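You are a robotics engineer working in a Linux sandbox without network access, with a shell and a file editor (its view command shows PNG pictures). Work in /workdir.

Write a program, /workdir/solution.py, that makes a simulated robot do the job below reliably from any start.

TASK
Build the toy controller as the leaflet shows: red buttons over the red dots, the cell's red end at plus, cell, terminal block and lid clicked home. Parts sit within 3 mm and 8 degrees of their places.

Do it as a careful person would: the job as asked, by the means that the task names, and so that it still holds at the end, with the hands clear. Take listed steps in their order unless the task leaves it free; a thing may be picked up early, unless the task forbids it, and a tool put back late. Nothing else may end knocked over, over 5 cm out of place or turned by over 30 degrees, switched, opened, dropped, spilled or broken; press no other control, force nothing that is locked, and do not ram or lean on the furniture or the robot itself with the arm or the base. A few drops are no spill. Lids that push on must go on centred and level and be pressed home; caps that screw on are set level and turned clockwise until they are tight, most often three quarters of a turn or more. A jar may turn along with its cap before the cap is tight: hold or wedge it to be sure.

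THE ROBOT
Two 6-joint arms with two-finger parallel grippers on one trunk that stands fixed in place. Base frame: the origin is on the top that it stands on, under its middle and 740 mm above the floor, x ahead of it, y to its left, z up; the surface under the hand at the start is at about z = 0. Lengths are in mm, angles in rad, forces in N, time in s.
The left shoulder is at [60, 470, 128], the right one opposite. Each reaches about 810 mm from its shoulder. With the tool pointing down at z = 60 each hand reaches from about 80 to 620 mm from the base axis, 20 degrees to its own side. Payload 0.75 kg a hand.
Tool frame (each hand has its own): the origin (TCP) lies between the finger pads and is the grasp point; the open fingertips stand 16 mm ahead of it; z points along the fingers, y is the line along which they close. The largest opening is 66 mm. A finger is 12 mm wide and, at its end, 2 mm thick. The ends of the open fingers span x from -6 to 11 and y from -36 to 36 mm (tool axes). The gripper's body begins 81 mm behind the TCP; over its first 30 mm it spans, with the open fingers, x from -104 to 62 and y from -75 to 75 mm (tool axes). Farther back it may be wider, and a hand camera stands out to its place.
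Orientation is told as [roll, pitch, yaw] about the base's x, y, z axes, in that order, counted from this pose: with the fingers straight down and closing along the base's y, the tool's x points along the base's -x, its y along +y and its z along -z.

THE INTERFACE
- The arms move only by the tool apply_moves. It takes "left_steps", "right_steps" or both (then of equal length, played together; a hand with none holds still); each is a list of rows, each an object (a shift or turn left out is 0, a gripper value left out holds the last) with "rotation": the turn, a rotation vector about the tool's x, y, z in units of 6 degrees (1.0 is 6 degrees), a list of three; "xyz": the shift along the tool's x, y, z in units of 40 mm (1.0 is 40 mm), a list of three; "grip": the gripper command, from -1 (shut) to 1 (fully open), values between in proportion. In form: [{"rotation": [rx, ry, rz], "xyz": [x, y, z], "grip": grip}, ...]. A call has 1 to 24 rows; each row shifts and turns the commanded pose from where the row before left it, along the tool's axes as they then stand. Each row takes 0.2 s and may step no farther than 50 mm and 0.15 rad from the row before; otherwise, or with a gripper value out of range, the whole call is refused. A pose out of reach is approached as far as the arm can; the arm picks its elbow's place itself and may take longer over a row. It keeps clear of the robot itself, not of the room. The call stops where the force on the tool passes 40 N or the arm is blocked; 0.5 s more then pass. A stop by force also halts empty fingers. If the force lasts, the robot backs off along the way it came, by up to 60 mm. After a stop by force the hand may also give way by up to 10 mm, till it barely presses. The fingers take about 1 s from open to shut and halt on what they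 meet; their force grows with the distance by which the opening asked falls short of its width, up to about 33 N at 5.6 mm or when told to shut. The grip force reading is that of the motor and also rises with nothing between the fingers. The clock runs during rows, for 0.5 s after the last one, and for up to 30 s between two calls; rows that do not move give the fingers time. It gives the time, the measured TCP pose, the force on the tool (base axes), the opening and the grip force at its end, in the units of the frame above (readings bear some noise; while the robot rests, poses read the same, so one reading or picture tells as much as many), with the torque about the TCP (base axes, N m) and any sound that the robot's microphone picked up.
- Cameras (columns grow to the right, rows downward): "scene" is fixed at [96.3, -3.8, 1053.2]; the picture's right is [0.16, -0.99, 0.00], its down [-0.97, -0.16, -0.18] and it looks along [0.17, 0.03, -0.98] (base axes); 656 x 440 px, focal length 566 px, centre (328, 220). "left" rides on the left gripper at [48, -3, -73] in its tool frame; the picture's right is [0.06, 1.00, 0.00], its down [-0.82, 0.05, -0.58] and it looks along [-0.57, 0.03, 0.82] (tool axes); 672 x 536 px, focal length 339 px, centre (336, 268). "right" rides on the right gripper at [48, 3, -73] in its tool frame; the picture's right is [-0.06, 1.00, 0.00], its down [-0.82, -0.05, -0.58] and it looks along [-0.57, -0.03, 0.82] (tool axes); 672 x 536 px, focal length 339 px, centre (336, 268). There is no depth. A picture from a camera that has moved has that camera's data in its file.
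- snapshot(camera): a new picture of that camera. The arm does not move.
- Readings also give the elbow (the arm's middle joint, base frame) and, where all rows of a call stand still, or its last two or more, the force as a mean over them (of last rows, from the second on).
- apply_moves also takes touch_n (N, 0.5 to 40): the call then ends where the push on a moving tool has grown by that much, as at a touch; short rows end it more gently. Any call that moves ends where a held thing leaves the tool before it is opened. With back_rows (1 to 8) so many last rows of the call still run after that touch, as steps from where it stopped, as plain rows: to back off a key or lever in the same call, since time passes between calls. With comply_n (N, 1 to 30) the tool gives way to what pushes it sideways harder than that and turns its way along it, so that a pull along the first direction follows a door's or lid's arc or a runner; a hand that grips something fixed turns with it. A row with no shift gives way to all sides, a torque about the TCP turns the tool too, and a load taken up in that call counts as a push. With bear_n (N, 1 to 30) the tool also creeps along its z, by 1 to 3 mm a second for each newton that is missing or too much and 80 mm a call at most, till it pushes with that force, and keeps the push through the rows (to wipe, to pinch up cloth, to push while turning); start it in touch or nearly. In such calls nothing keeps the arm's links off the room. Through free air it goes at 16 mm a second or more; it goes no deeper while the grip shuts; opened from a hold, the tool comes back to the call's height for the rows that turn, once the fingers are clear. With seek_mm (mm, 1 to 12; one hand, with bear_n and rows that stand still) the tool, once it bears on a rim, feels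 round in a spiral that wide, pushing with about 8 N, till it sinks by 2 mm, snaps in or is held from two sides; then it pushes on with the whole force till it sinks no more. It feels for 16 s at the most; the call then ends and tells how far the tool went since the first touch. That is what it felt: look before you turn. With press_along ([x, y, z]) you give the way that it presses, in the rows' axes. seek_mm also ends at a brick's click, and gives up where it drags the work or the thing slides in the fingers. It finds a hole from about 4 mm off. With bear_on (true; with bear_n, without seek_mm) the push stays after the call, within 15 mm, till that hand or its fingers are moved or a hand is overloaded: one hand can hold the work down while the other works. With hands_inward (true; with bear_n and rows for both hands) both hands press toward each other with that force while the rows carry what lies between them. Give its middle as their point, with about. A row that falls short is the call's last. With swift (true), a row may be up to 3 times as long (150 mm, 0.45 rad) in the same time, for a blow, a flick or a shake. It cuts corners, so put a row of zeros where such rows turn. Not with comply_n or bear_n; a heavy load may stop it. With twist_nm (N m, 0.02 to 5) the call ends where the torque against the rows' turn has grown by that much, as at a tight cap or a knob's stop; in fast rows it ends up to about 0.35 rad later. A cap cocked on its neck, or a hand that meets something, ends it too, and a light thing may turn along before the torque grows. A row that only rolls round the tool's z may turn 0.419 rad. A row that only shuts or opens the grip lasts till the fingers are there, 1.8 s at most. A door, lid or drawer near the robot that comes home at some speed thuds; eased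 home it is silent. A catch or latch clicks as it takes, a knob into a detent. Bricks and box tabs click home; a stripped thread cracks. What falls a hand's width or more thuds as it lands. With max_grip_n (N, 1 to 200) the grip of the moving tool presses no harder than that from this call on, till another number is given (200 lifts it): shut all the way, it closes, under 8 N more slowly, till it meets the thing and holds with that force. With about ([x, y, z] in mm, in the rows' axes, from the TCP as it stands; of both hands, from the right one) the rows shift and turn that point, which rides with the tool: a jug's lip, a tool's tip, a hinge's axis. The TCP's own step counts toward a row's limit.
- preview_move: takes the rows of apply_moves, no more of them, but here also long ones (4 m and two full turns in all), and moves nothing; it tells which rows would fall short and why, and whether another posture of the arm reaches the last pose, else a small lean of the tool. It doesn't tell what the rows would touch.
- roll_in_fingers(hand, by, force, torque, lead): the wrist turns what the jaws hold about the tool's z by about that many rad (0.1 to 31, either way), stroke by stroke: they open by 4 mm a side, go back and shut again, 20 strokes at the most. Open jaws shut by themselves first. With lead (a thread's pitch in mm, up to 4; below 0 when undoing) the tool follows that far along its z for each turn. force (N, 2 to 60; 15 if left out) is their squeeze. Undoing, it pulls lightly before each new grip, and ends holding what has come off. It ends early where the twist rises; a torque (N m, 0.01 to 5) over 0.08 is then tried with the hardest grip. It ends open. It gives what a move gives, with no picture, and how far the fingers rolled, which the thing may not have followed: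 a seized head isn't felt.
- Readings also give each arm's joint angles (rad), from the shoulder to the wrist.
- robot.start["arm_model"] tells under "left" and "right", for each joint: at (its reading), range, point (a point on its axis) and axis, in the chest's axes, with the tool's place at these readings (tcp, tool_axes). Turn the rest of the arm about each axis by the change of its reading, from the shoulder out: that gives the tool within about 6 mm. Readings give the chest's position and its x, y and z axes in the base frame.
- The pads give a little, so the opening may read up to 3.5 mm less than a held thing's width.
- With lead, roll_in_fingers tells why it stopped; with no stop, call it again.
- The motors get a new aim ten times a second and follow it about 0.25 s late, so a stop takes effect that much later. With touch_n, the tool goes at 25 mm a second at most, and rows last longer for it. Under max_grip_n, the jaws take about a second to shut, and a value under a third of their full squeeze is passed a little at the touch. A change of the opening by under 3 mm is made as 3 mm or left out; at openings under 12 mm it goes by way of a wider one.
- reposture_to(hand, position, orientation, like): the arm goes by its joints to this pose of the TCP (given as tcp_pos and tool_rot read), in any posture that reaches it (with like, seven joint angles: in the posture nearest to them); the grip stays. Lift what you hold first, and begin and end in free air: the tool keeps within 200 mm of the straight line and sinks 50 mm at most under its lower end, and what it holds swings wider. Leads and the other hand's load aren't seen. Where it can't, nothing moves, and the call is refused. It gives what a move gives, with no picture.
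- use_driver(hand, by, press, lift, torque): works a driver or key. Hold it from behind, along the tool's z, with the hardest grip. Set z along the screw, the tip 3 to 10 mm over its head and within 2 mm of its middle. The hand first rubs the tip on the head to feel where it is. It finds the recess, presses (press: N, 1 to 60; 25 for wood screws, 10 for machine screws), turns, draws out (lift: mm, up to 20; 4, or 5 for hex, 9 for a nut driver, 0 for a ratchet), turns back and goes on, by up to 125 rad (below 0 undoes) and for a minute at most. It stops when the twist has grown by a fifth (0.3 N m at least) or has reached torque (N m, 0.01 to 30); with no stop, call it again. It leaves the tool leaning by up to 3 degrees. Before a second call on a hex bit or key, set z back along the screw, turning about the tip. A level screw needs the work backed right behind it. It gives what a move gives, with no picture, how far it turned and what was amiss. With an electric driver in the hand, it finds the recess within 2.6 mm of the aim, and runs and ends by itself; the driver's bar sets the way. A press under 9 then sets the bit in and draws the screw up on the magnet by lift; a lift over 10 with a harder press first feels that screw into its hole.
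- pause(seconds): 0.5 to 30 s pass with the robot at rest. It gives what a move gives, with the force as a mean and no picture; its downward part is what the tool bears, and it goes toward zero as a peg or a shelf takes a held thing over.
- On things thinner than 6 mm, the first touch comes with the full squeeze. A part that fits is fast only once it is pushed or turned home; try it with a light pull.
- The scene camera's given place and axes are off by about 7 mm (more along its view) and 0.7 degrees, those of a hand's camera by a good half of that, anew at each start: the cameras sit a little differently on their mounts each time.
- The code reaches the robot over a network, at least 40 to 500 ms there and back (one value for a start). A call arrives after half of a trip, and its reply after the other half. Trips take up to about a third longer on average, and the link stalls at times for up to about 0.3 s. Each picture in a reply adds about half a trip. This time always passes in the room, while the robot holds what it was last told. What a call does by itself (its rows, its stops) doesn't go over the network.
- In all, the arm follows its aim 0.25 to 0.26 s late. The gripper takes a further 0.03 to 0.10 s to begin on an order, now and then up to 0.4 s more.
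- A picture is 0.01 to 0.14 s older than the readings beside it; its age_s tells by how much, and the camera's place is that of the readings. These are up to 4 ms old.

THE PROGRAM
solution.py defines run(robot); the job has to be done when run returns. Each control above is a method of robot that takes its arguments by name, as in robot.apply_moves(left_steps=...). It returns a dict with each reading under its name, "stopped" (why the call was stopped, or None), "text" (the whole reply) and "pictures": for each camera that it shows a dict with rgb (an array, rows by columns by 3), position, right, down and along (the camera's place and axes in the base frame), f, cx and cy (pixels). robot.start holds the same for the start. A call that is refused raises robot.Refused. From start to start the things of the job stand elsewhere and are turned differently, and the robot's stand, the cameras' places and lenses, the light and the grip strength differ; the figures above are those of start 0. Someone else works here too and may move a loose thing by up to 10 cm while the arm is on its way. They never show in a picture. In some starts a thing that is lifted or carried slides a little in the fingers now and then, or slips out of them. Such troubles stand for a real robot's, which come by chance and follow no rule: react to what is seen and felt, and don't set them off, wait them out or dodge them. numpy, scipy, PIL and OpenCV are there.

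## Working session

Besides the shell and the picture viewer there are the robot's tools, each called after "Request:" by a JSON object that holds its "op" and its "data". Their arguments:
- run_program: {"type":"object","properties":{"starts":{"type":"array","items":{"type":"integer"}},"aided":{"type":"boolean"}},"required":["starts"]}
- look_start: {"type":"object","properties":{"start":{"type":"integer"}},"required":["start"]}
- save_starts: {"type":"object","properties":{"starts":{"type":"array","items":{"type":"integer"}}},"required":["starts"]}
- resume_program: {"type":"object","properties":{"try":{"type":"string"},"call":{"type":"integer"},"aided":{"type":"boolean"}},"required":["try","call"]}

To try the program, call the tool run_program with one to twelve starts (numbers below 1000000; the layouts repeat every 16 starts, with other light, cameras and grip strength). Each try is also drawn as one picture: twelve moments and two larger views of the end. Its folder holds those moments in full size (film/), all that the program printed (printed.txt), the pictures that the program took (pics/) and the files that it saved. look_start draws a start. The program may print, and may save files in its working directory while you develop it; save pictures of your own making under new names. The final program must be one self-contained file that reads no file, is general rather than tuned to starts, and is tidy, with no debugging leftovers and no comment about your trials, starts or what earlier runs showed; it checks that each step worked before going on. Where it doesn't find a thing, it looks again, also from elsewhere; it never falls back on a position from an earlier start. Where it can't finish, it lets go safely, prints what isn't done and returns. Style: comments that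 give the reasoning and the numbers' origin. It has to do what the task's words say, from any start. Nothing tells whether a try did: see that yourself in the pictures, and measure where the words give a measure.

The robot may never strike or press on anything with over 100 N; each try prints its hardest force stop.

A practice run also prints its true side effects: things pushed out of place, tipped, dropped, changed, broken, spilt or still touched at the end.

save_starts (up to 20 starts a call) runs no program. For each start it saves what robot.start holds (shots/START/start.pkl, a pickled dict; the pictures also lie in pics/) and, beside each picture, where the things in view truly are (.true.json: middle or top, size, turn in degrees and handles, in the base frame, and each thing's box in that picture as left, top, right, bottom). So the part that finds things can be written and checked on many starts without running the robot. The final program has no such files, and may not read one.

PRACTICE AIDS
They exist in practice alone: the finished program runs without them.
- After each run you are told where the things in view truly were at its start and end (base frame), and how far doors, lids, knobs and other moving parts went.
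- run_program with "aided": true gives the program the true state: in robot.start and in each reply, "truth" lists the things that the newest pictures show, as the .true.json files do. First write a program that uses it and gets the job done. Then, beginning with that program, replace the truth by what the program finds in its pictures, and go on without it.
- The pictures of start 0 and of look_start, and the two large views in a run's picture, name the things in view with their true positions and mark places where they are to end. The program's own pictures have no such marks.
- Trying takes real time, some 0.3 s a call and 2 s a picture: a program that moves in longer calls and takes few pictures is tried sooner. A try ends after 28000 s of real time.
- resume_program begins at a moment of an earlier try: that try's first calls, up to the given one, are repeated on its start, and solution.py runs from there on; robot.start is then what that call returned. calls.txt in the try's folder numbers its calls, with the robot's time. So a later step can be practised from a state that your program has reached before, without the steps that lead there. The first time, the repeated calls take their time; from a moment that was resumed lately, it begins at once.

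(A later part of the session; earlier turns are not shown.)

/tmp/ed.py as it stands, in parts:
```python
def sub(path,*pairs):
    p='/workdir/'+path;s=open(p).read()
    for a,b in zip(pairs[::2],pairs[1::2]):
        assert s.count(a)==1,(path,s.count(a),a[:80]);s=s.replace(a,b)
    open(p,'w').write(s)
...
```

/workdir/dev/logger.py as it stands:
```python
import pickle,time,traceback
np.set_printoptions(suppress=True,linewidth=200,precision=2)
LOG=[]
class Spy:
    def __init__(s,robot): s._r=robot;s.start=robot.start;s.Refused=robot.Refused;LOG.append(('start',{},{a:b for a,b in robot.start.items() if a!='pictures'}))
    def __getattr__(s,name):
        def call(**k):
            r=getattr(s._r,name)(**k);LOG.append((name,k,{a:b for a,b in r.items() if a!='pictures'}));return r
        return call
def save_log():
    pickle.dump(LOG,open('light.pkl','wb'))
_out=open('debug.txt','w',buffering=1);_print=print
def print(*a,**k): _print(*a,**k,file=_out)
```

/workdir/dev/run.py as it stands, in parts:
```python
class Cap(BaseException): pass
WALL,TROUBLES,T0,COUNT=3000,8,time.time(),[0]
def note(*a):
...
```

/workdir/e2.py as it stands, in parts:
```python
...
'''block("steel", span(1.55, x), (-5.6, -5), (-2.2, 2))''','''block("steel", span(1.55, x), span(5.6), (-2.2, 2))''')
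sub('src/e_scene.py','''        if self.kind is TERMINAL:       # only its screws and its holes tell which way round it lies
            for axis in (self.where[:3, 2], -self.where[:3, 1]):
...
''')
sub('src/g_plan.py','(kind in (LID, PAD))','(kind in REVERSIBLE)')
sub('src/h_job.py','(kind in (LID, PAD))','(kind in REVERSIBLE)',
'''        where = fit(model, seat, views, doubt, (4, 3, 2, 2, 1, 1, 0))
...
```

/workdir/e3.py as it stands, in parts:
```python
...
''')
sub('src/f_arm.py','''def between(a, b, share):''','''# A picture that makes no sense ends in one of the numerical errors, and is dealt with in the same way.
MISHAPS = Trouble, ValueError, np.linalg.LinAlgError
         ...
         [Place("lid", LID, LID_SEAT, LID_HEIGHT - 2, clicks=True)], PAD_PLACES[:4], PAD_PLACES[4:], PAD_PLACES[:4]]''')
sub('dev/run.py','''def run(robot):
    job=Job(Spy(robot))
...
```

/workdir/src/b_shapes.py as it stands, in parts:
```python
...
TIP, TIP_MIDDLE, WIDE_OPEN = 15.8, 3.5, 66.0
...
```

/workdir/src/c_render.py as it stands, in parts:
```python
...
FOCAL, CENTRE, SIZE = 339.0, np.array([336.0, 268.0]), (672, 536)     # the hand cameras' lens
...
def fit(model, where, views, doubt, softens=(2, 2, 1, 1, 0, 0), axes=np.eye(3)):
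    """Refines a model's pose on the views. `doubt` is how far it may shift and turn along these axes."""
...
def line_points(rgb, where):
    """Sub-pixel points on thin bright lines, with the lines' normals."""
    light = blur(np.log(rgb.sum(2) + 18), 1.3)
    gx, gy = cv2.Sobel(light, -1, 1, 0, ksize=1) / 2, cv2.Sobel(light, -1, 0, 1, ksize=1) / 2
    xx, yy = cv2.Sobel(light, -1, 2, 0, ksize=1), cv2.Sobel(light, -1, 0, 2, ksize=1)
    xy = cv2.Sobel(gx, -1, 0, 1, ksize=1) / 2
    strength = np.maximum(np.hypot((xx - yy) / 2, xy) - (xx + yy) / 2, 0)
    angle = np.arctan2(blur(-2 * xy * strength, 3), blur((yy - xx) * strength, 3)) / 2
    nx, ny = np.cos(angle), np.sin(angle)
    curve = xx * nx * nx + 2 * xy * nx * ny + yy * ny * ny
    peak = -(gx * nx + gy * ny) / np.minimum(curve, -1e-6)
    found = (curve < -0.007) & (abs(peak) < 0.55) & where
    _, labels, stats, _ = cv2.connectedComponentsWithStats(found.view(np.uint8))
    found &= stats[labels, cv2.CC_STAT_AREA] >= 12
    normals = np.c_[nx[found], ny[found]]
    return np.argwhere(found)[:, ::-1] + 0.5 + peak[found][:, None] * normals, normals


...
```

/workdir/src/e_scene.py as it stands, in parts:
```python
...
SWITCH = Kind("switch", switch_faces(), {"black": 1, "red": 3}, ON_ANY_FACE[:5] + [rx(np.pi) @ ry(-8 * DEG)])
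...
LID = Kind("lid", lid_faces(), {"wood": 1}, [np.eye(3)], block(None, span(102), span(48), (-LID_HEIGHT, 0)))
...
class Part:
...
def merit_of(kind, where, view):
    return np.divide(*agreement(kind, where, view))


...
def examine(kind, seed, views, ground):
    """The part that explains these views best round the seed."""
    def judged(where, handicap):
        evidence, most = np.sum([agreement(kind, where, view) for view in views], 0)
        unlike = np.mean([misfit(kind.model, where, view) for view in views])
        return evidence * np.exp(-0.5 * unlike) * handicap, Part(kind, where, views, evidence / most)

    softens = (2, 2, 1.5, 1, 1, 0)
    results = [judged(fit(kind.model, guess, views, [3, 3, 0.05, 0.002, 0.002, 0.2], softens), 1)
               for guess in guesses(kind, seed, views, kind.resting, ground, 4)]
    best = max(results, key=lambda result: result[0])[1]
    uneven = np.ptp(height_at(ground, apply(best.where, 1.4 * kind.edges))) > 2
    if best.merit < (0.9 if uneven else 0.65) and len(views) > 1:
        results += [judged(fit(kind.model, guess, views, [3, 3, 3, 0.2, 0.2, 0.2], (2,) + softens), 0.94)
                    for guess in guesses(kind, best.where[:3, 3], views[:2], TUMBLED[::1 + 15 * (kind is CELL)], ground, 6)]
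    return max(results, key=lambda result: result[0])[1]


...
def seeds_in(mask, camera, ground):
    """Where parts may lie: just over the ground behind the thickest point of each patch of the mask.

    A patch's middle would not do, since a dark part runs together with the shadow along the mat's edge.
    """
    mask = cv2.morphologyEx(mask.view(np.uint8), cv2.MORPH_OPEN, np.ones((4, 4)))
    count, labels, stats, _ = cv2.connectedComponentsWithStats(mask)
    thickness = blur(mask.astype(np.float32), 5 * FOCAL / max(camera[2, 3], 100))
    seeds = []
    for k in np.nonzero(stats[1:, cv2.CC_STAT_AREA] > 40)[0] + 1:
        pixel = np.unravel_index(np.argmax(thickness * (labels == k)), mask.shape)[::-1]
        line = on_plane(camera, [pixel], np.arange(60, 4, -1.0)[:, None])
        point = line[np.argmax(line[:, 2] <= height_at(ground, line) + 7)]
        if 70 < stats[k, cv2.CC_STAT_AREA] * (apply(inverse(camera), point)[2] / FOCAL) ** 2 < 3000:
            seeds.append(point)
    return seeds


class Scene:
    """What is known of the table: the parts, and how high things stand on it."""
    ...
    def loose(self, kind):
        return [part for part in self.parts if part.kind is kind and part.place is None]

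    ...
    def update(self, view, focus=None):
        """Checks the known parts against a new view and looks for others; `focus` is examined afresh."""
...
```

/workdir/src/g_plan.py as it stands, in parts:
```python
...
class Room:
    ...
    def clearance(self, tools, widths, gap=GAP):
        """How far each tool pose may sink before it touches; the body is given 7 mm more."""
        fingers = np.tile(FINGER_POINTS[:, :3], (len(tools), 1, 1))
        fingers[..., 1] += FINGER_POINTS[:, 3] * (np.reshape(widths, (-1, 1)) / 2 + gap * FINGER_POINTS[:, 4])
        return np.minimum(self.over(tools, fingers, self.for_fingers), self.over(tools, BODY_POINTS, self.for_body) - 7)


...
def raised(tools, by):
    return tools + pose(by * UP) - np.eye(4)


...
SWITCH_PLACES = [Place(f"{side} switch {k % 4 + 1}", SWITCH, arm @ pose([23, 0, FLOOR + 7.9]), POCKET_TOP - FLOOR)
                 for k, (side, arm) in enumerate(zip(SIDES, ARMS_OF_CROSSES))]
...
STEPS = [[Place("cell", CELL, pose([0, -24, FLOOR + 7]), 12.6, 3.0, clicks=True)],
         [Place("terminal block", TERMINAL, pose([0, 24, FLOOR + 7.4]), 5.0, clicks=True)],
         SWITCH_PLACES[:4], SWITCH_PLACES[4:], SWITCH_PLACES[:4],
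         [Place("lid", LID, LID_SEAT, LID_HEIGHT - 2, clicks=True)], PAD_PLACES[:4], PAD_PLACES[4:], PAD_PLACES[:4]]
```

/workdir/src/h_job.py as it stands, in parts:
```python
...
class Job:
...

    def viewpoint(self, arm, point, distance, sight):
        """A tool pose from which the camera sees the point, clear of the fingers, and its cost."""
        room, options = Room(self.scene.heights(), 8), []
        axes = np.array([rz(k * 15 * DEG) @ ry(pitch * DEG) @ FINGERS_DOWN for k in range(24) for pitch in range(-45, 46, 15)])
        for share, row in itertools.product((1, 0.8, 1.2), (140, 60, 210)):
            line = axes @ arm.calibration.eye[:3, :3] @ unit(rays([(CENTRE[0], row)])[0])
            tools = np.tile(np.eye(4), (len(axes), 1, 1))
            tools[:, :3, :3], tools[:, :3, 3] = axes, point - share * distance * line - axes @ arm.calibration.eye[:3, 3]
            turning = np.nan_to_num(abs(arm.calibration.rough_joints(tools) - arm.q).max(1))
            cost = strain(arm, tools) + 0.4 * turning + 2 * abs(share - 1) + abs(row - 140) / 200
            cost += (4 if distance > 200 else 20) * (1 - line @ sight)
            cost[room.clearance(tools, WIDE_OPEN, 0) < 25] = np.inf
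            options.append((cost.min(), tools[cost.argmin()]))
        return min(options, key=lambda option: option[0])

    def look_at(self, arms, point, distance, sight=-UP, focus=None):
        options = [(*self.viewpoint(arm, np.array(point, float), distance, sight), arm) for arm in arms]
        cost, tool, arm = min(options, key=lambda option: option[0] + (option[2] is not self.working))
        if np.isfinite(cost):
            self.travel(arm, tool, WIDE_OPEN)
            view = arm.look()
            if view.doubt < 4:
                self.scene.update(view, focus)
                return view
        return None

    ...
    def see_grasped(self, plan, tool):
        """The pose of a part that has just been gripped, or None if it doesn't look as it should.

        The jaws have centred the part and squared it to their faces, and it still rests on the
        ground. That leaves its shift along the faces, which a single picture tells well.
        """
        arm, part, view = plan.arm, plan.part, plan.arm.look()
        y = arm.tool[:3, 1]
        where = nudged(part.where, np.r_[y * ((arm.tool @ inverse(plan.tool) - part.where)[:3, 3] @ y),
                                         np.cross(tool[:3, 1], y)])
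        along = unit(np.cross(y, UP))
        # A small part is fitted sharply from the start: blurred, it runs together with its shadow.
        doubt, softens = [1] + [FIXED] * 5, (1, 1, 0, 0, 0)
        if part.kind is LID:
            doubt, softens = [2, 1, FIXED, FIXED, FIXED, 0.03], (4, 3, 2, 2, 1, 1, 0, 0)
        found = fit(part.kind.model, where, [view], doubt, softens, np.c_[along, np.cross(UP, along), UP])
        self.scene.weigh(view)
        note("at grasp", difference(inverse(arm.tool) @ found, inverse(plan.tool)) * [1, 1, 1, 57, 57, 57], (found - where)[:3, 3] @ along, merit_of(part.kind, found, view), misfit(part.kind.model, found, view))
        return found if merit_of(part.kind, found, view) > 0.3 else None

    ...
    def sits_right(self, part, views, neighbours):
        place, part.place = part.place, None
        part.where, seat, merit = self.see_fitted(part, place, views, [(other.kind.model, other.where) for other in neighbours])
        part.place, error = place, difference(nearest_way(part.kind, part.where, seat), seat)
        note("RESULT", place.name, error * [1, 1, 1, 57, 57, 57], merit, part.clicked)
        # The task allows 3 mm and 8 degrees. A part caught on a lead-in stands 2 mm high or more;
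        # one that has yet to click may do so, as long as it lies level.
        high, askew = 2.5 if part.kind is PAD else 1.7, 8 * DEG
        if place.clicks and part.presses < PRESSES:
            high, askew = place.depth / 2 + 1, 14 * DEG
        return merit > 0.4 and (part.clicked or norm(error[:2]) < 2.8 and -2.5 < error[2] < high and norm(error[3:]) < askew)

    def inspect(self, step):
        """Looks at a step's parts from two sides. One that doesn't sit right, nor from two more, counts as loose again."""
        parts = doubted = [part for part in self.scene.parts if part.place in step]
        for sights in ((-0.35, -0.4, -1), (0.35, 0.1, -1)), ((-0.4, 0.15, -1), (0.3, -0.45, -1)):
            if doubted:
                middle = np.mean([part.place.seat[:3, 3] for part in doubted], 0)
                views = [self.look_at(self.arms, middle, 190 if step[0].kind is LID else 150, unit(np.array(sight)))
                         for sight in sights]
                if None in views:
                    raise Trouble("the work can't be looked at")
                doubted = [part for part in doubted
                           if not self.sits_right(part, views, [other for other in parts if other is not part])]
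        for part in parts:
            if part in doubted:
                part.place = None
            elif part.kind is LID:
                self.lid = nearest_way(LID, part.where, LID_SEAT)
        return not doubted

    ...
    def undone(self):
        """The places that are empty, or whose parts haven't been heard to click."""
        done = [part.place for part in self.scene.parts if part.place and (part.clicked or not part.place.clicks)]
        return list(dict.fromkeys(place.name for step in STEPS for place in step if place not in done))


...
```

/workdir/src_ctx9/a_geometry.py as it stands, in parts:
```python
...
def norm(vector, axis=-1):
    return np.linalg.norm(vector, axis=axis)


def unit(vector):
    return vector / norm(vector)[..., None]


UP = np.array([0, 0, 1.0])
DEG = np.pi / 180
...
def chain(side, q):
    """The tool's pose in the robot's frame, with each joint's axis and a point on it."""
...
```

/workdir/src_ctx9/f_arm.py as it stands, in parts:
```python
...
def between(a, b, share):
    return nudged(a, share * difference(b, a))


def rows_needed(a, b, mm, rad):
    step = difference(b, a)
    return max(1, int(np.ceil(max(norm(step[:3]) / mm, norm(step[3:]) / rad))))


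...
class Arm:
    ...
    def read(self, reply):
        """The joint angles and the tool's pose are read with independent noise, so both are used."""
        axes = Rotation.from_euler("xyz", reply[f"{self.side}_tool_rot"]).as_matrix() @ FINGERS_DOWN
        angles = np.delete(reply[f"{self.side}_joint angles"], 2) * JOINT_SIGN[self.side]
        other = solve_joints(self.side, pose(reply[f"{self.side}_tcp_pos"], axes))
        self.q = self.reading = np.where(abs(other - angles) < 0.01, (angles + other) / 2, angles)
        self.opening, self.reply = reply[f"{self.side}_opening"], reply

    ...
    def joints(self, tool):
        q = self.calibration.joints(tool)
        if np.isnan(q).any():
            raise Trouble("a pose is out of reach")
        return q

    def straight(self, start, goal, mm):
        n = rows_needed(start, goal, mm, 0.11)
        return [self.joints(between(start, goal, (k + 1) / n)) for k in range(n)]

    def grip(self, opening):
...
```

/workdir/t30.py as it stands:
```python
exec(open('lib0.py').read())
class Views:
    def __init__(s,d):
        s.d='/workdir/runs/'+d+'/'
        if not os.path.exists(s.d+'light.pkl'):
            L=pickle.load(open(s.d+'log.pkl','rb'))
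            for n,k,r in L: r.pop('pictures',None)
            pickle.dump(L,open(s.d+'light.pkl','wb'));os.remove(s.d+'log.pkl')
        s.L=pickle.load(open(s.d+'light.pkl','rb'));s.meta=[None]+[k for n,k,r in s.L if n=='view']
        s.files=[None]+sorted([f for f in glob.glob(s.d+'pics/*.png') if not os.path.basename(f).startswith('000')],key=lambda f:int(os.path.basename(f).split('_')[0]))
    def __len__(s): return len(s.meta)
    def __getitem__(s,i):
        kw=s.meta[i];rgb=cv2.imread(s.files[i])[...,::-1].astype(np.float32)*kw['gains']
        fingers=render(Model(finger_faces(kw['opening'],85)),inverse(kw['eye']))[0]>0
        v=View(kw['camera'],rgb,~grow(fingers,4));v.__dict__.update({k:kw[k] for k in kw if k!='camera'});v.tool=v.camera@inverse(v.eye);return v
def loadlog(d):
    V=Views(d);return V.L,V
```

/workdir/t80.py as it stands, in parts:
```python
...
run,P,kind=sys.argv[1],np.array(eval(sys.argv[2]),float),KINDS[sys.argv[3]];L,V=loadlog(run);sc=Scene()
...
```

```bash
cd /workdir; rm -rf src_ctx3 src_ctx4; cp -r src src_ctx10; cat ed.py; cat > /tmp/e.py <<'E'
exec(open('/workdir/ed.py').read())
sub('src/f_arm.py','''        n = rows_needed(start, goal, mm, 0.11)
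        return [self.joints(between(start, goal, (k + 1) / n)) for k in range(n)]
''','''        """The joint readings along a straight way, as far as it lies in reach."""
        n = rows_needed(start, goal, mm, 0.11)
        rest = (self.calibration.joints(between(start, goal, (k + 1) / n)) for k in range(1, n))
        return [self.joints(between(start, goal, 1 / n)), *itertools.takewhile(lambda q: np.isfinite(q).all(), rest)]
''')
sub('src/h_job.py','merit_of(part.kind, found, view) > 0.3 else','merit_of(part.kind, found, view) > 0.15 else',
'''    def viewpoint(self, arm, point, distance, sight):
        """A tool pose from which the camera sees the point, clear of the fingers, and its cost."""''',
'''    def viewpoint(self, arm, point, distance, sight, radius):
        """A tool pose from which the camera sees this far round the point, clear of the fingers, and its cost."""''',
'''            cost[room.clearance(tools, WIDE_OPEN, 0) < 25] = np.inf
''','''            cost += 20 * (row < radius * FOCAL / (share * distance))
            cost[room.clearance(tools, WIDE_OPEN, 0) < 25] = np.inf
''',
'''    def look_at(self, arms, point, distance, sight=-UP, focus=None):
        options = [(*self.viewpoint(arm, np.array(point, float), distance, sight), arm) for arm in arms]''',
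'''    def look_at(self, arms, point, distance, sight=-UP, focus=None, radius=20):
        options = [(*self.viewpoint(arm, np.array(point, float), distance, sight, radius), arm) for arm in arms]''',
'''                views = [self.look_at(self.arms, middle, 190 if step[0].kind is LID else 150, unit(np.array(sight)))
                         for sight in sights]''',
'''                distance = 190 if step[0].kind is LID else 150
                views = [self.look_at(self.arms, middle, distance, unit(np.array(sight)), radius=45) for sight in sights]''')
sub('src/e_scene.py','''    best = max(results, key=lambda result: result[0])[1]
    uneven =''','''    # Sunk in its place, the part rests on no ground that the guesses know of.
    results += [judged(fit(kind.model, place.seat, views, [2, 2, 3, 0.1, 0.1, 0.1], (1.5, 1, 1, 0, 0)), 1)
                for place in PLACES if place.kind is kind and norm((place.seat[:3, 3] - seed)[:2]) < 15]
    best = max(results, key=lambda result: result[0])[1]
    uneven =''')
open('src/g_plan.py','a').write('PLACES = list(dict.fromkeys(itertools.chain(*STEPS)))\n')
sub('src/h_job.py','''        return list(dict.fromkeys(place.name for step in STEPS for place in step if place not in done))''','''        return [place.name for place in PLACES if place not in done]''')
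sub('src/e_scene.py','    count, labels, stats, _ = cv2','    _, labels, stats, _ = cv2')
E
python3 /tmp/e.py; cat t80.py
```

```text
def sub(path,*pairs):
    p='/workdir/'+path;s=open(p).read()
    for a,b in zip(pairs[::2],pairs[1::2]):
        assert s.count(a)==1,(path,s.count(a),a[:80]);s=s.replace(a,b)
    open(p,'w').write(s)
def between_marks(path,a,b,new):
    p='/workdir/'+path;s=open(p).read();i=s.index(a);j=s.index(b,i) if b else len(s)
    open(p,'w').write(s[:i]+new+s[j:])
# replay looks of a run through scene.update with focus on the part nearest to a point
exec(open('tl.py').read())
run,P,kind=sys.argv[1],np.array(eval(sys.argv[2]),float),KINDS[sys.argv[3]];L,V=loadlog(run);sc=Scene()
if kind is PAD:
    for st in STEPS[:6]:
        for p in st: q=Part(p.kind,p.seat);q.place=p;sc.parts.append(q)
    for k in eval(sys.argv[5]): q=Part(PAD,PAD_PLACES[k].seat);q.place=PAD_PLACES[k];sc.parts.append(q)
_uk=Scene.update_kind
Scene.update_kind=lambda s,k,*a:_uk(s,k,*a) if k is kind else None
for i in eval(sys.argv[4]):
    near=[p for p in sc.loose(kind) if norm((p.where[:3,3]-P)[:2])<25];t=time.process_time()
    sc.update(V[i],near[0] if near else None)
    print(i,'%.1fs'%(time.process_time()-t),[(p.where[:3,3].round(1).tolist(),int(np.arccos(min(1,p.where[2,2]))/DEG),len(p.views),round(float(p.merit),2)) for p in sc.loose(kind) if norm((p.where[:3,3]-P)[:2])<30])
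```

```bash
cd /workdir; export OMP_NUM_THREADS=1 OPENBLAS_NUM_THREADS=1
cat > t83.py <<'E'
exec(open('tl.py').read())
run,P,kind='022_start107',np.array([-58,-23,22.]),SWITCH;L,V=loadlog(run);sc=Scene()
for p in PLACES[:5]: q=Part(p.kind,p.seat);q.place=p;sc.parts.append(q)
sc.parts.append(Part(SWITCH,raised(SWITCH_PLACES[3].seat,2.8)))
_uk=Scene.update_kind
Scene.update_kind=lambda s,k,*a:_uk(s,k,*a) if k is kind else None
for i in (76,77,78,79,87):
    near=[p for p in sc.loose(kind) if norm((p.where[:3,3]-P)[:2])<25];t=time.process_time()
    sc.update(V[i],near[0] if near else None)
    print(i,'%.1fs'%(time.process_time()-t),[(p.where[:3,3].round(1).tolist(),int(np.arccos(min(1,p.where[2,2]))/DEG),len(p.views),round(float(p.merit),2)) for p in sc.loose(kind) if norm((p.where[:3,3]-P)[:2])<30])
E
python3 t83.py
```

```text
76 1.3s [([-59.4, -22.3, 23.5], 7, 1, 0.77)]
77 5.9s [([-58.0, -22.0, 22.0], 3, 2, 0.79)]
78 5.8s [([-57.9, -21.9, 22.0], 2, 3, 0.73)]
79 6.4s [([-57.8, -21.9, 22.1], 2, 4, 0.7)]
87 5.8s [([-57.8, -22.0, 22.2], 1, 4, 0.71)]
```

```bash
cd /workdir; tail -qn1 runs/022_start*/printed.txt; df -h /workdir | tail -1; du -sh runs; cat > /tmp/e.py <<'E'
exec(open('/workdir/ed.py').read())
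sub('src/h_job.py','''        return merit > 0.4 and (part.clicked or norm(error[:2]) < 2.8 and -2.5 < error[2] < high and norm(error[3:]) < askew)''',
'''        return part.clicked or merit > 0.4 and norm(error[:2]) < 2.8 and -2.5 < error[2] < high and norm(error[3:]) < askew''')
sub('dev/run.py','=3000,8,','=4200,10,')
E
python3 /tmp/e.py; python3 build.py dev/logger.py dev/run.py
```

```text
wall 1997 cpu 166 troubles 1 rss 431
wall 2369 cpu 235 troubles 1 rss 468
wall 2422 cpu 257 troubles 0 rss 451
wall 2974 cpu 421 troubles 1 rss 515
wall 2380 cpu 234 troubles 0 rss 492
wall 2969 cpu 308 troubles 8 rss 488
wall 2061 cpu 213 troubles 0 rss 496
wall 1878 cpu 326 troubles 0 rss 478
/dev/vda        252G  7.0G   75G   9% /
5.3G	runs
2222 lines
```

Request:
{"op": "run_program", "data": {"starts": [24,18,27,30,17,29,22,23], "aided": true}}

```text
start 24: the program ran to its end; ended at 1431 s after 682 calls; force stops 0; side effects: none; picture: runs/023_start24/film.png
truly, at the start (base frame, mm): large micro switch middle [302.0, 275.0, 5.0], turned 23.0 degrees; large micro switch middle [204.0, 158.0, 20.0], turned 161.0 degrees; large micro switch middle [164.0, 127.0, 9.0], turned -62.0 degrees; large micro switch middle [292.0, 293.0, 9.0], turned -60.0 degrees; large micro switch middle [431.0, 29.0, 20.0], turned -41.0 degrees; large micro switch middle [445.0, 86.0, 20.0], turned -86.0 degrees; large micro switch middle [409.0, 95.0, 20.0], turned 82.0 degrees; large micro switch middle [481.0, 170.0, 20.0], turned 140.0 degrees; wooden key pad middle [426.0, -347.0, 21.0], turned -155.0 degrees; wooden key pad middle [342.0, -420.0, 21.0], turned 39.0 degrees; wooden key pad middle [380.0, -330.0, 21.0], turned -60.0 degrees; wooden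 key pad middle [435.0, -270.0, 21.0], turned -166.0 degrees; wooden key pad middle [383.0, -268.0, 21.0], turned -122.0 degrees; wooden key pad middle [401.0, -424.0, 21.0], turned 40.0 degrees; wooden key pad middle [290.0, -414.0, 21.0], turned -52.0 degrees; wooden key pad middle [479.0, -280.0, 21.0], turned -143.0 degrees
truly, at the end (base frame, mm): large micro switch middle [261.0, -143.0, 23.0], turned 180.0 degrees; large micro switch middle [307.0, -26.0, 23.0], turned 0.0 degrees; large micro switch middle [284.0, -120.0, 23.0], turned 90.0 degrees; large micro switch middle [283.0, -166.0, 23.0], turned -90.0 degrees; large micro switch middle [283.0, -49.0, 23.0], turned -90.0 degrees; large micro switch middle [283.0, -3.0, 23.0], turned 90.0 degrees; large micro switch middle [261.0, -27.0, 23.0], turned 180.0 degrees; wooden key pad middle [253.0, -27.0, 43.0], turned -90.0 degrees; wooden key pad middle [314.0, -142.0, 43.0], turned 90.0 degrees; wooden key pad middle [284.0, -173.0, 43.0], turned 0.0 degrees; wooden key pad middle [284.0, -113.0, 43.0], turned 180.0 degrees; wooden key pad middle [313.0, -27.0, 43.0], turned -90.0 degrees; wooden key pad middle [283.0, 4.0, 43.0], turned -180.0 degrees; wooden key pad middle [254.0, -143.0, 43.0], turned 90.0 degrees; wooden key pad middle [283.0, -57.0, 43.0], turned -180.0 degrees; rechargeable cell middle [259.0, -85.0, 21.0], turned -90.0 degrees
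wall 2215 cpu 224 troubles 1 rss 479

start 18: the program ran to its end; ended at 1127 s after 523 calls; force stops 0; side effects: none; picture: runs/023_start18/film.png
truly, at the start (base frame, mm): large micro switch middle [313.0, 282.0, 20.0], turned 101.0 degrees; large micro switch middle [204.0, 166.0, 20.0], turned -46.0 degrees; large micro switch middle [210.0, 113.0, 20.0], turned 120.0 degrees; large micro switch middle [178.0, 236.0, 9.0], turned 143.0 degrees; large micro switch middle [280.0, 187.0, 20.0], turned 56.0 degrees; large micro switch middle [480.0, 105.0, 20.0], turned 166.0 degrees; large micro switch middle [346.0, 187.0, 20.0], turned -49.0 degrees; large micro switch middle [418.0, 143.0, 20.0], turned -163.0 degrees; wooden key pad middle [296.0, -260.0, 21.0], turned 152.0 degrees; wooden key pad middle [308.0, -210.0, 21.0], turned -60.0 degrees; wooden key pad middle [363.0, -220.0, 21.0], turned 166.0 degrees; wooden key pad middle [394.0, -341.0, 21.0], turned 69.0 degrees; wooden key pad middle [321.0, -326.0, 21.0], turned -151.0 degrees; wooden key pad middle [251.0, -359.0, 21.0], turned 101.0 degrees; wooden key pad middle [448.0, -219.0, 21.0], turned -163.0 degrees; wooden key pad middle [422.0, -279.0, 21.0], turned 6.0 degrees
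truly, at the end (base frame, mm): large micro switch middle [261.0, 23.0, 23.0], turned 180.0 degrees; large micro switch middle [306.0, -93.0, 23.0], turned 0.0 degrees; large micro switch middle [261.0, -93.0, 23.0], turned 180.0 degrees; large micro switch middle [284.0, -116.0, 23.0], turned -90.0 degrees; large micro switch middle [283.0, 46.0, 23.0], turned 90.0 degrees; large micro switch middle [283.0, -70.0, 23.0], turned 90.0 degrees; large micro switch middle [283.0, 0.0, 23.0], turned -90.0 degrees; large micro switch middle [307.0, 23.0, 23.0], turned 0.0 degrees; wooden key pad middle [283.0, -123.0, 43.0], turned 180.0 degrees; wooden key pad middle [283.0, 53.0, 43.0], turned -180.0 degrees; wooden key pad middle [314.0, 23.0, 43.0], turned 90.0 degrees; wooden key pad middle [313.0, -93.0, 43.0], turned 90.0 degrees; wooden key pad middle [284.0, -63.0, 43.0], turned -180.0 degrees; wooden key pad middle [253.0, -93.0, 43.0], turned 90.0 degrees; wooden key pad middle [284.0, -7.0, 43.0], turned -180.0 degrees; wooden key pad middle [253.0, 23.0, 43.0], turned 90.0 degrees
wall 1800 cpu 258 troubles 0 rss 498

start 27: the program ran to its end; ended at 1211 s after 599 calls; force stops 0; side effects: none; picture: runs/023_start27/film.png
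truly, at the start (base frame, mm): large micro switch middle [226.0, 368.0, 9.0], turned 4.0 degrees; large micro switch middle [172.0, 213.0, 9.0], turned -129.0 degrees; large micro switch middle [214.0, 157.0, 20.0], turned 17.0 degrees; large micro switch middle [180.0, 378.0, 9.0], turned 155.0 degrees; large micro switch middle [484.0, 304.0, 20.0], turned 3.0 degrees; large micro switch middle [373.0, 208.0, 20.0], turned 123.0 degrees; large micro switch middle [496.0, 273.0, 20.0], turned -25.0 degrees; large micro switch middle [489.0, 216.0, 20.0], turned 162.0 degrees; wooden key pad middle [284.0, -258.0, 21.0], turned -160.0 degrees; wooden key pad middle [489.0, -154.0, 21.0], turned 54.0 degrees; wooden key pad middle [442.0, -198.0, 21.0], turned 150.0 degrees; wooden key pad middle [296.0, -197.0, 21.0], turned 86.0 degrees; wooden key pad middle [436.0, -307.0, 21.0], turned 130.0 degrees; wooden key pad middle [367.0, -363.0, 10.0], turned 129.0 degrees; wooden key pad middle [401.0, -196.0, 21.0], turned 60.0 degrees; wooden key pad middle [366.0, -247.0, 21.0], turned 175.0 degrees
truly, at the end (base frame, mm): large micro switch middle [283.0, -65.0, 23.0], turned -90.0 degrees; large micro switch middle [260.0, -42.0, 23.0], turned -180.0 degrees; large micro switch middle [260.0, 74.0, 23.0], turned 180.0 degrees; large micro switch middle [306.0, -42.0, 23.0], turned 0.0 degrees; large micro switch middle [306.0, 74.0, 23.0], turned 0.0 degrees; large micro switch middle [283.0, 97.0, 23.0], turned 90.0 degrees; large micro switch middle [283.0, 51.0, 23.0], turned -90.0 degrees; large micro switch middle [283.0, -19.0, 23.0], turned 90.0 degrees; wooden key pad middle [314.0, -42.0, 43.0], turned -90.0 degrees; wooden key pad middle [253.0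, -42.0, 43.0], turned -90.0 degrees; wooden key pad middle [313.0, 74.0, 43.0], turned 90.0 degrees; wooden key pad middle [282.0, 104.0, 43.0], turned 0.0 degrees; wooden key pad middle [253.0, 73.0, 43.0], turned 90.0 degrees; wooden key pad middle [283.0, -12.0, 43.0], turned -180.0 degrees; wooden key pad middle [283.0, 43.0, 43.0], turned 0.0 degrees; wooden key pad middle [284.0, -72.0, 43.0], turned -179.0 degrees
wall 1870 cpu 295 troubles 0 rss 496

start 30: the program ran to its end; ended at 1543 s after 694 calls; force stops 0; side effects: none; picture: runs/023_start30/film.png
truly, at the start (base frame, mm): large micro switch middle [274.0, 273.0, 20.0], turned 119.0 degrees; large micro switch middle [210.0, 125.0, 20.0], turned 70.0 degrees; large micro switch middle [189.0, 205.0, 14.0], turned -179.0 degrees; large micro switch middle [308.0, 255.0, 20.0], turned -85.0 degrees; large micro switch middle [516.0, 154.0, 5.0], turned 78.0 degrees; large micro switch middle [348.0, 238.0, 20.0], turned -96.0 degrees; large micro switch middle [483.0, 241.0, 20.0], turned 3.0 degrees; large micro switch middle [528.0, 75.0, 14.0], turned -67.0 degrees; wooden key pad middle [380.0, -330.0, 21.0], turned 153.0 degrees; wooden key pad middle [452.0, -300.0, 21.0], turned -134.0 degrees; wooden key pad middle [433.0, -241.0, 21.0], turned 63.0 degrees; wooden key pad middle [302.0, -219.0, 21.0], turned -147.0 degrees; wooden key pad middle [271.0, -307.0, 21.0], turned -32.0 degrees; wooden key pad middle [406.0, -372.0, 21.0], turned 156.0 degrees; wooden key pad middle [325.0, -310.0, 18.0], turned -137.0 degrees; wooden key pad middle [408.0, -287.0, 21.0], turned 35.0 degrees
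truly, at the end (base frame, mm): large micro switch middle [283.0, -71.0, 23.0], turned 90.0 degrees; large micro switch middle [284.0, -1.0, 23.0], turned -90.0 degrees; large micro switch middle [284.0, -116.0, 23.0], turned -90.0 degrees; large micro switch middle [306.0, 23.0, 23.0], turned 0.0 degrees; large micro switch middle [261.0, -94.0, 23.0], turned -180.0 degrees; large micro switch middle [284.0, 46.0, 23.0], turned 90.0 degrees; large micro switch middle [261.0, 23.0, 23.0], turned 180.0 degrees; large micro switch middle [306.0, -94.0, 23.0], turned 0.0 degrees; wooden key pad middle [313.0, 22.0, 43.0], turned 90.0 degrees; wooden key pad middle [283.0, -8.0, 43.0], turned 0.0 degrees; wooden key pad middle [314.0, -94.0, 43.0], turned 90.0 degrees; wooden key pad middle [253.0, -94.0, 43.0], turned 90.0 degrees; wooden key pad middle [283.0, -123.0, 43.0], turned 0.0 degrees; wooden key pad middle [283.0, 53.0, 43.0], turned 0.0 degrees; wooden key pad middle [283.0, -64.0, 43.0], turned 180.0 degrees; wooden key pad middle [254.0, 22.0, 43.0], turned 90.0 degrees
wall 2271 cpu 337 troubles 0 rss 490

start 17: the program ran to its end; ended at 1364 s after 638 calls; force stops 0; side effects: none; picture: runs/023_start17/film.png
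truly, at the start (base frame, mm): large micro switch middle [279.0, 199.0, 20.0], turned 132.0 degrees; large micro switch middle [164.0, 162.0, 9.0], turned -41.0 degrees; large micro switch middle [208.0, 67.0, 20.0], turned 77.0 degrees; large micro switch middle [308.0, 270.0, 9.0], turned -88.0 degrees; large micro switch middle [320.0, 97.0, 20.0], turned 136.0 degrees; large micro switch middle [522.0, 62.0, 5.0], turned -98.0 degrees; large micro switch middle [428.0, 213.0, 20.0], turned 137.0 degrees; large micro switch middle [321.0, 48.0, 20.0], turned -101.0 degrees; wooden key pad middle [345.0, -312.0, 21.0], turned -43.0 degrees; wooden key pad middle [417.0, -245.0, 21.0], turned -179.0 degrees; wooden key pad middle [427.0, -378.0, 21.0], turned 169.0 degrees; wooden key pad middle [450.0, -336.0, 21.0], turned -174.0 degrees; wooden key pad middle [297.0, -238.0, 21.0], turned 24.0 degrees; wooden key pad middle [303.0, -412.0, 21.0], turned 83.0 degrees; wooden key pad middle [256.0, -335.0, 21.0], turned 122.0 degrees; wooden key pad middle [318.0, -350.0, 21.0], turned -46.0 degrees
truly, at the end (base frame, mm): large micro switch middle [305.0, -28.0, 23.0], turned 0.0 degrees; large micro switch middle [282.0, -121.0, 23.0], turned 90.0 degrees; large micro switch middle [259.0, -144.0, 23.0], turned -180.0 degrees; large micro switch middle [282.0, -51.0, 23.0], turned -90.0 degrees; large micro switch middle [306.0, -143.0, 23.0], turned 0.0 degrees; large micro switch middle [282.0, -167.0, 23.0], turned -90.0 degrees; large micro switch middle [283.0, -4.0, 23.0], turned 90.0 degrees; large micro switch middle [259.0, -28.0, 23.0], turned -180.0 degrees; wooden key pad middle [253.0, -144.0, 43.0], turned -89.0 degrees; wooden key pad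 middle [283.0, -57.0, 43.0], turned -180.0 degrees; wooden key pad middle [312.0, -27.0, 43.0], turned -90.0 degrees; wooden key pad middle [252.0, -28.0, 43.0], turned -90.0 degrees; wooden key pad middle [282.0, 3.0, 43.0], turned -179.0 degrees; wooden key pad middle [283.0, -174.0, 43.0], turned 1.0 degrees; wooden key pad middle [283.0, -114.0, 43.0], turned 0.0 degrees; wooden key pad middle [313.0, -143.0, 43.0], turned -89.0 degrees
wall 2104 cpu 288 troubles 0 rss 497

start 29: the program ran to its end; ended at 1109 s after 588 calls; force stops 0; side effects: none; picture: runs/023_start29/film.png
truly, at the start (base frame, mm): large micro switch middle [239.0, 299.0, 20.0], turned -121.0 degrees; large micro switch middle [231.0, 146.0, 20.0], turned 168.0 degrees; large micro switch middle [182.0, 127.0, 9.0], turned -94.0 degrees; large micro switch middle [290.0, 284.0, 20.0], turned -44.0 degrees; large micro switch middle [289.0, 144.0, 20.0], turned -23.0 degrees; large micro switch middle [482.0, 147.0, 20.0], turned 152.0 degrees; large micro switch middle [413.0, 120.0, 20.0], turned -41.0 degrees; large micro switch middle [500.0, 227.0, 20.0], turned -69.0 degrees; wooden key pad middle [374.0, -226.0, 21.0], turned -101.0 degrees; wooden key pad middle [349.0, -415.0, 10.0], turned 41.0 degrees; wooden key pad middle [322.0, -261.0, 21.0], turned -92.0 degrees; wooden key pad middle [464.0, -277.0, 21.0], turned -142.0 degrees; wooden key pad middle [409.0, -247.0, 21.0], turned 154.0 degrees; wooden key pad middle [427.0, -200.0, 21.0], turned 12.0 degrees; wooden key pad middle [479.0, -210.0, 21.0], turned -34.0 degrees; rechargeable cell middle [328.0, 202.0, 18.0], turned 77.0 degrees
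truly, at the end (base frame, mm): large micro switch middle [283.0, -116.0, 23.0], turned -90.0 degrees; large micro switch middle [283.0, 46.0, 23.0], turned 90.0 degrees; large micro switch middle [306.0, -93.0, 23.0], turned 0.0 degrees; large micro switch middle [283.0, -70.0, 23.0], turned 90.0 degrees; large micro switch middle [260.0, 23.0, 23.0], turned -180.0 degrees; large micro switch middle [260.0, -93.0, 23.0], turned -180.0 degrees; large micro switch middle [306.0, 23.0, 23.0], turned 0.0 degrees; large micro switch middle [283.0, 0.0, 23.0], turned -90.0 degrees; wooden key pad middle [284.0, -123.0, 43.0], turned -180.0 degrees; wooden key pad middle [283.0, -63.0, 43.0], turned 0.0 degrees; wooden key pad middle [313.0, -93.0, 43.0], turned -90.0 degrees; wooden key pad middle [283.0, -7.0, 43.0], turned -180.0 degrees; wooden key pad middle [253.0, 22.0, 43.0], turned -90.0 degrees; wooden key pad middle [283.0, 53.0, 43.0], turned 180.0 degrees; wooden key pad middle [313.0, 23.0, 43.0], turned 90.0 degrees; wooden key pad middle [253.0, -93.0, 43.0], turned 90.0 degrees
wall 1736 cpu 231 troubles 0 rss 490

start 22: the program ran to its end; ended at 1002 s after 540 calls; force stops 0; side effects: none; picture: runs/023_start22/film.png
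truly, at the start (base frame, mm): large micro switch middle [300.0, 336.0, 20.0], turned 169.0 degrees; large micro switch middle [257.0, 210.0, 20.0], turned 48.0 degrees; large micro switch middle [192.0, 280.0, 15.0], turned -37.0 degrees; large micro switch middle [204.0, 382.0, 9.0], turned 140.0 degrees; large micro switch middle [323.0, 176.0, 20.0], turned 79.0 degrees; large micro switch middle [358.0, 146.0, 20.0], turned -2.0 degrees; large micro switch middle [402.0, 285.0, 20.0], turned 176.0 degrees; large micro switch middle [411.0, 224.0, 20.0], turned -53.0 degrees; wooden key pad middle [263.0, -338.0, 7.0], turned 108.0 degrees; wooden key pad middle [445.0, -254.0, 21.0], turned 65.0 degrees; wooden key pad middle [473.0, -136.0, 21.0], turned 83.0 degrees; wooden key pad middle [384.0, -172.0, 21.0], turned -98.0 degrees; wooden key pad middle [365.0, -339.0, 7.0], turned -171.0 degrees; wooden key pad middle [388.0, -349.0, 7.0], turned -171.0 degrees; wooden key pad middle [335.0, -217.0, 21.0], turned 52.0 degrees; wooden key pad middle [279.0, -213.0, 21.0], turned -28.0 degrees
truly, at the end (base frame, mm): large micro switch middle [284.0, -21.0, 23.0], turned 90.0 degrees; large micro switch middle [261.0, -44.0, 23.0], turned 180.0 degrees; large micro switch middle [284.0, -67.0, 23.0], turned -90.0 degrees; large micro switch middle [307.0, -44.0, 23.0], turned 0.0 degrees; large micro switch middle [261.0, 72.0, 23.0], turned 180.0 degrees; large micro switch middle [283.0, 50.0, 23.0], turned -90.0 degrees; large micro switch middle [284.0, 95.0, 23.0], turned 90.0 degrees; large micro switch middle [306.0, 72.0, 23.0], turned 0.0 degrees; wooden key pad middle [284.0, -14.0, 43.0], turned 0.0 degrees; wooden key pad middle [284.0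, 42.0, 43.0], turned 0.0 degrees; wooden key pad middle [283.0, 102.0, 43.0], turned -180.0 degrees; wooden key pad middle [253.0, 72.0, 43.0], turned -90.0 degrees; wooden key pad middle [314.0, -43.0, 43.0], turned -90.0 degrees; wooden key pad middle [253.0, -44.0, 43.0], turned 90.0 degrees; wooden key pad middle [283.0, -74.0, 43.0], turned 0.0 degrees; wooden key pad middle [314.0, 73.0, 43.0], turned -90.0 degrees
wall 1616 cpu 201 troubles 0 rss 443

start 23: the program ran to its end; ended at 1255 s after 574 calls; force stops 0; side effects: none; picture: runs/023_start23/film.png
truly, at the start (base frame, mm): large micro switch middle [218.0, 286.0, 20.0], turned -109.0 degrees; large micro switch middle [160.0, 158.0, 9.0], turned -162.0 degrees; large micro switch middle [234.0, 234.0, 20.0], turned -129.0 degrees; large micro switch middle [235.0, 342.0, 9.0], turned -141.0 degrees; large micro switch middle [497.0, 258.0, 20.0], turned 152.0 degrees; large micro switch middle [326.0, 179.0, 20.0], turned 138.0 degrees; large micro switch middle [410.0, 167.0, 20.0], turned -179.0 degrees; large micro switch middle [387.0, 215.0, 20.0], turned 66.0 degrees; wooden key pad middle [409.0, -205.0, 21.0], turned 94.0 degrees; wooden key pad middle [459.0, -241.0, 21.0], turned -39.0 degrees; wooden key pad middle [289.0, -239.0, 21.0], turned -135.0 degrees; wooden key pad middle [317.0, -343.0, 21.0], turned -125.0 degrees; wooden key pad middle [492.0, -193.0, 21.0], turned -132.0 degrees; wooden key pad middle [379.0, -256.0, 21.0], turned 1.0 degrees; wooden key pad middle [431.0, -324.0, 21.0], turned 168.0 degrees; rechargeable cell middle [461.0, 179.0, 18.0], turned 83.0 degrees
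truly, at the end (base frame, mm): large micro switch middle [284.0, -71.0, 23.0], turned 90.0 degrees; large micro switch middle [283.0, -116.0, 23.0], turned -90.0 degrees; large micro switch middle [284.0, -1.0, 23.0], turned -90.0 degrees; large micro switch middle [261.0, -94.0, 23.0], turned 180.0 degrees; large micro switch middle [307.0, -93.0, 23.0], turned 0.0 degrees; large micro switch middle [307.0, 22.0, 23.0], turned 0.0 degrees; large micro switch middle [284.0, 46.0, 23.0], turned 90.0 degrees; large micro switch middle [261.0, 23.0, 23.0], turned -180.0 degrees; wooden key pad middle [283.0, -8.0, 43.0], turned -180.0 degrees; wooden key pad middle [253.0, 22.0, 43.0], turned 91.0 degrees; wooden key pad middle [285.0, -123.0, 43.0], turned -180.0 degrees; wooden key pad middle [284.0, -64.0, 43.0], turned 1.0 degrees; wooden key pad middle [254.0, -94.0, 43.0], turned -90.0 degrees; wooden key pad middle [314.0, -93.0, 43.0], turned 91.0 degrees; wooden key pad middle [283.0, 53.0, 43.0], turned -180.0 degrees; wooden key pad middle [313.0, 23.0, 43.0], turned 91.0 degrees
wall 1914 cpu 254 troubles 0 rss 469
```

```bash
cd /workdir; for r in runs/023_*; do echo $r $(grep -c "heard: snap" $r/debug.txt) snaps, $(grep -c "^PLAN" $r/debug.txt) plans, $(grep -c "^put down" $r/debug.txt) stops, $(grep -c "^RESULT" $r/debug.txt) results, $(grep -c "^press" $r/debug.txt) presses, $(grep -c "^down True" $r/debug.txt) wiggles; grep "TROUBLE\|leant\|Not done\|Stopped" $r/debug.txt; grep TEXT $r/debug.txt | grep -v "heard: snap$" | cut -c1-200 | sort | uniq -c | head -4; done; ls runs/023_start24
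```

```text
runs/023_start17 3 snaps, 32 plans, 5 stops, 28 results, 1 presses, 2 wiggles
runs/023_start18 3 snaps, 29 plans, 3 stops, 28 results, 1 presses, 0 wiggles
runs/023_start22 3 snaps, 28 plans, 3 stops, 28 results, 1 presses, 0 wiggles
runs/023_start23 3 snaps, 36 plans, 5 stops, 28 results, 1 presses, 1 wiggles
runs/023_start24 3 snaps, 30 plans, 4 stops, 28 results, 1 presses, 5 wiggles
TROUBLE the cell doesn't go into its holder
runs/023_start27 3 snaps, 37 plans, 5 stops, 28 results, 1 presses, 2 wiggles
runs/023_start29 3 snaps, 30 plans, 5 stops, 28 results, 1 presses, 2 wiggles
runs/023_start30 3 snaps, 42 plans, 8 stops, 28 results, 1 presses, 2 wiggles
calls.txt
debug.txt
film
film.png
light.pkl
pics
printed.txt
solution.py
```

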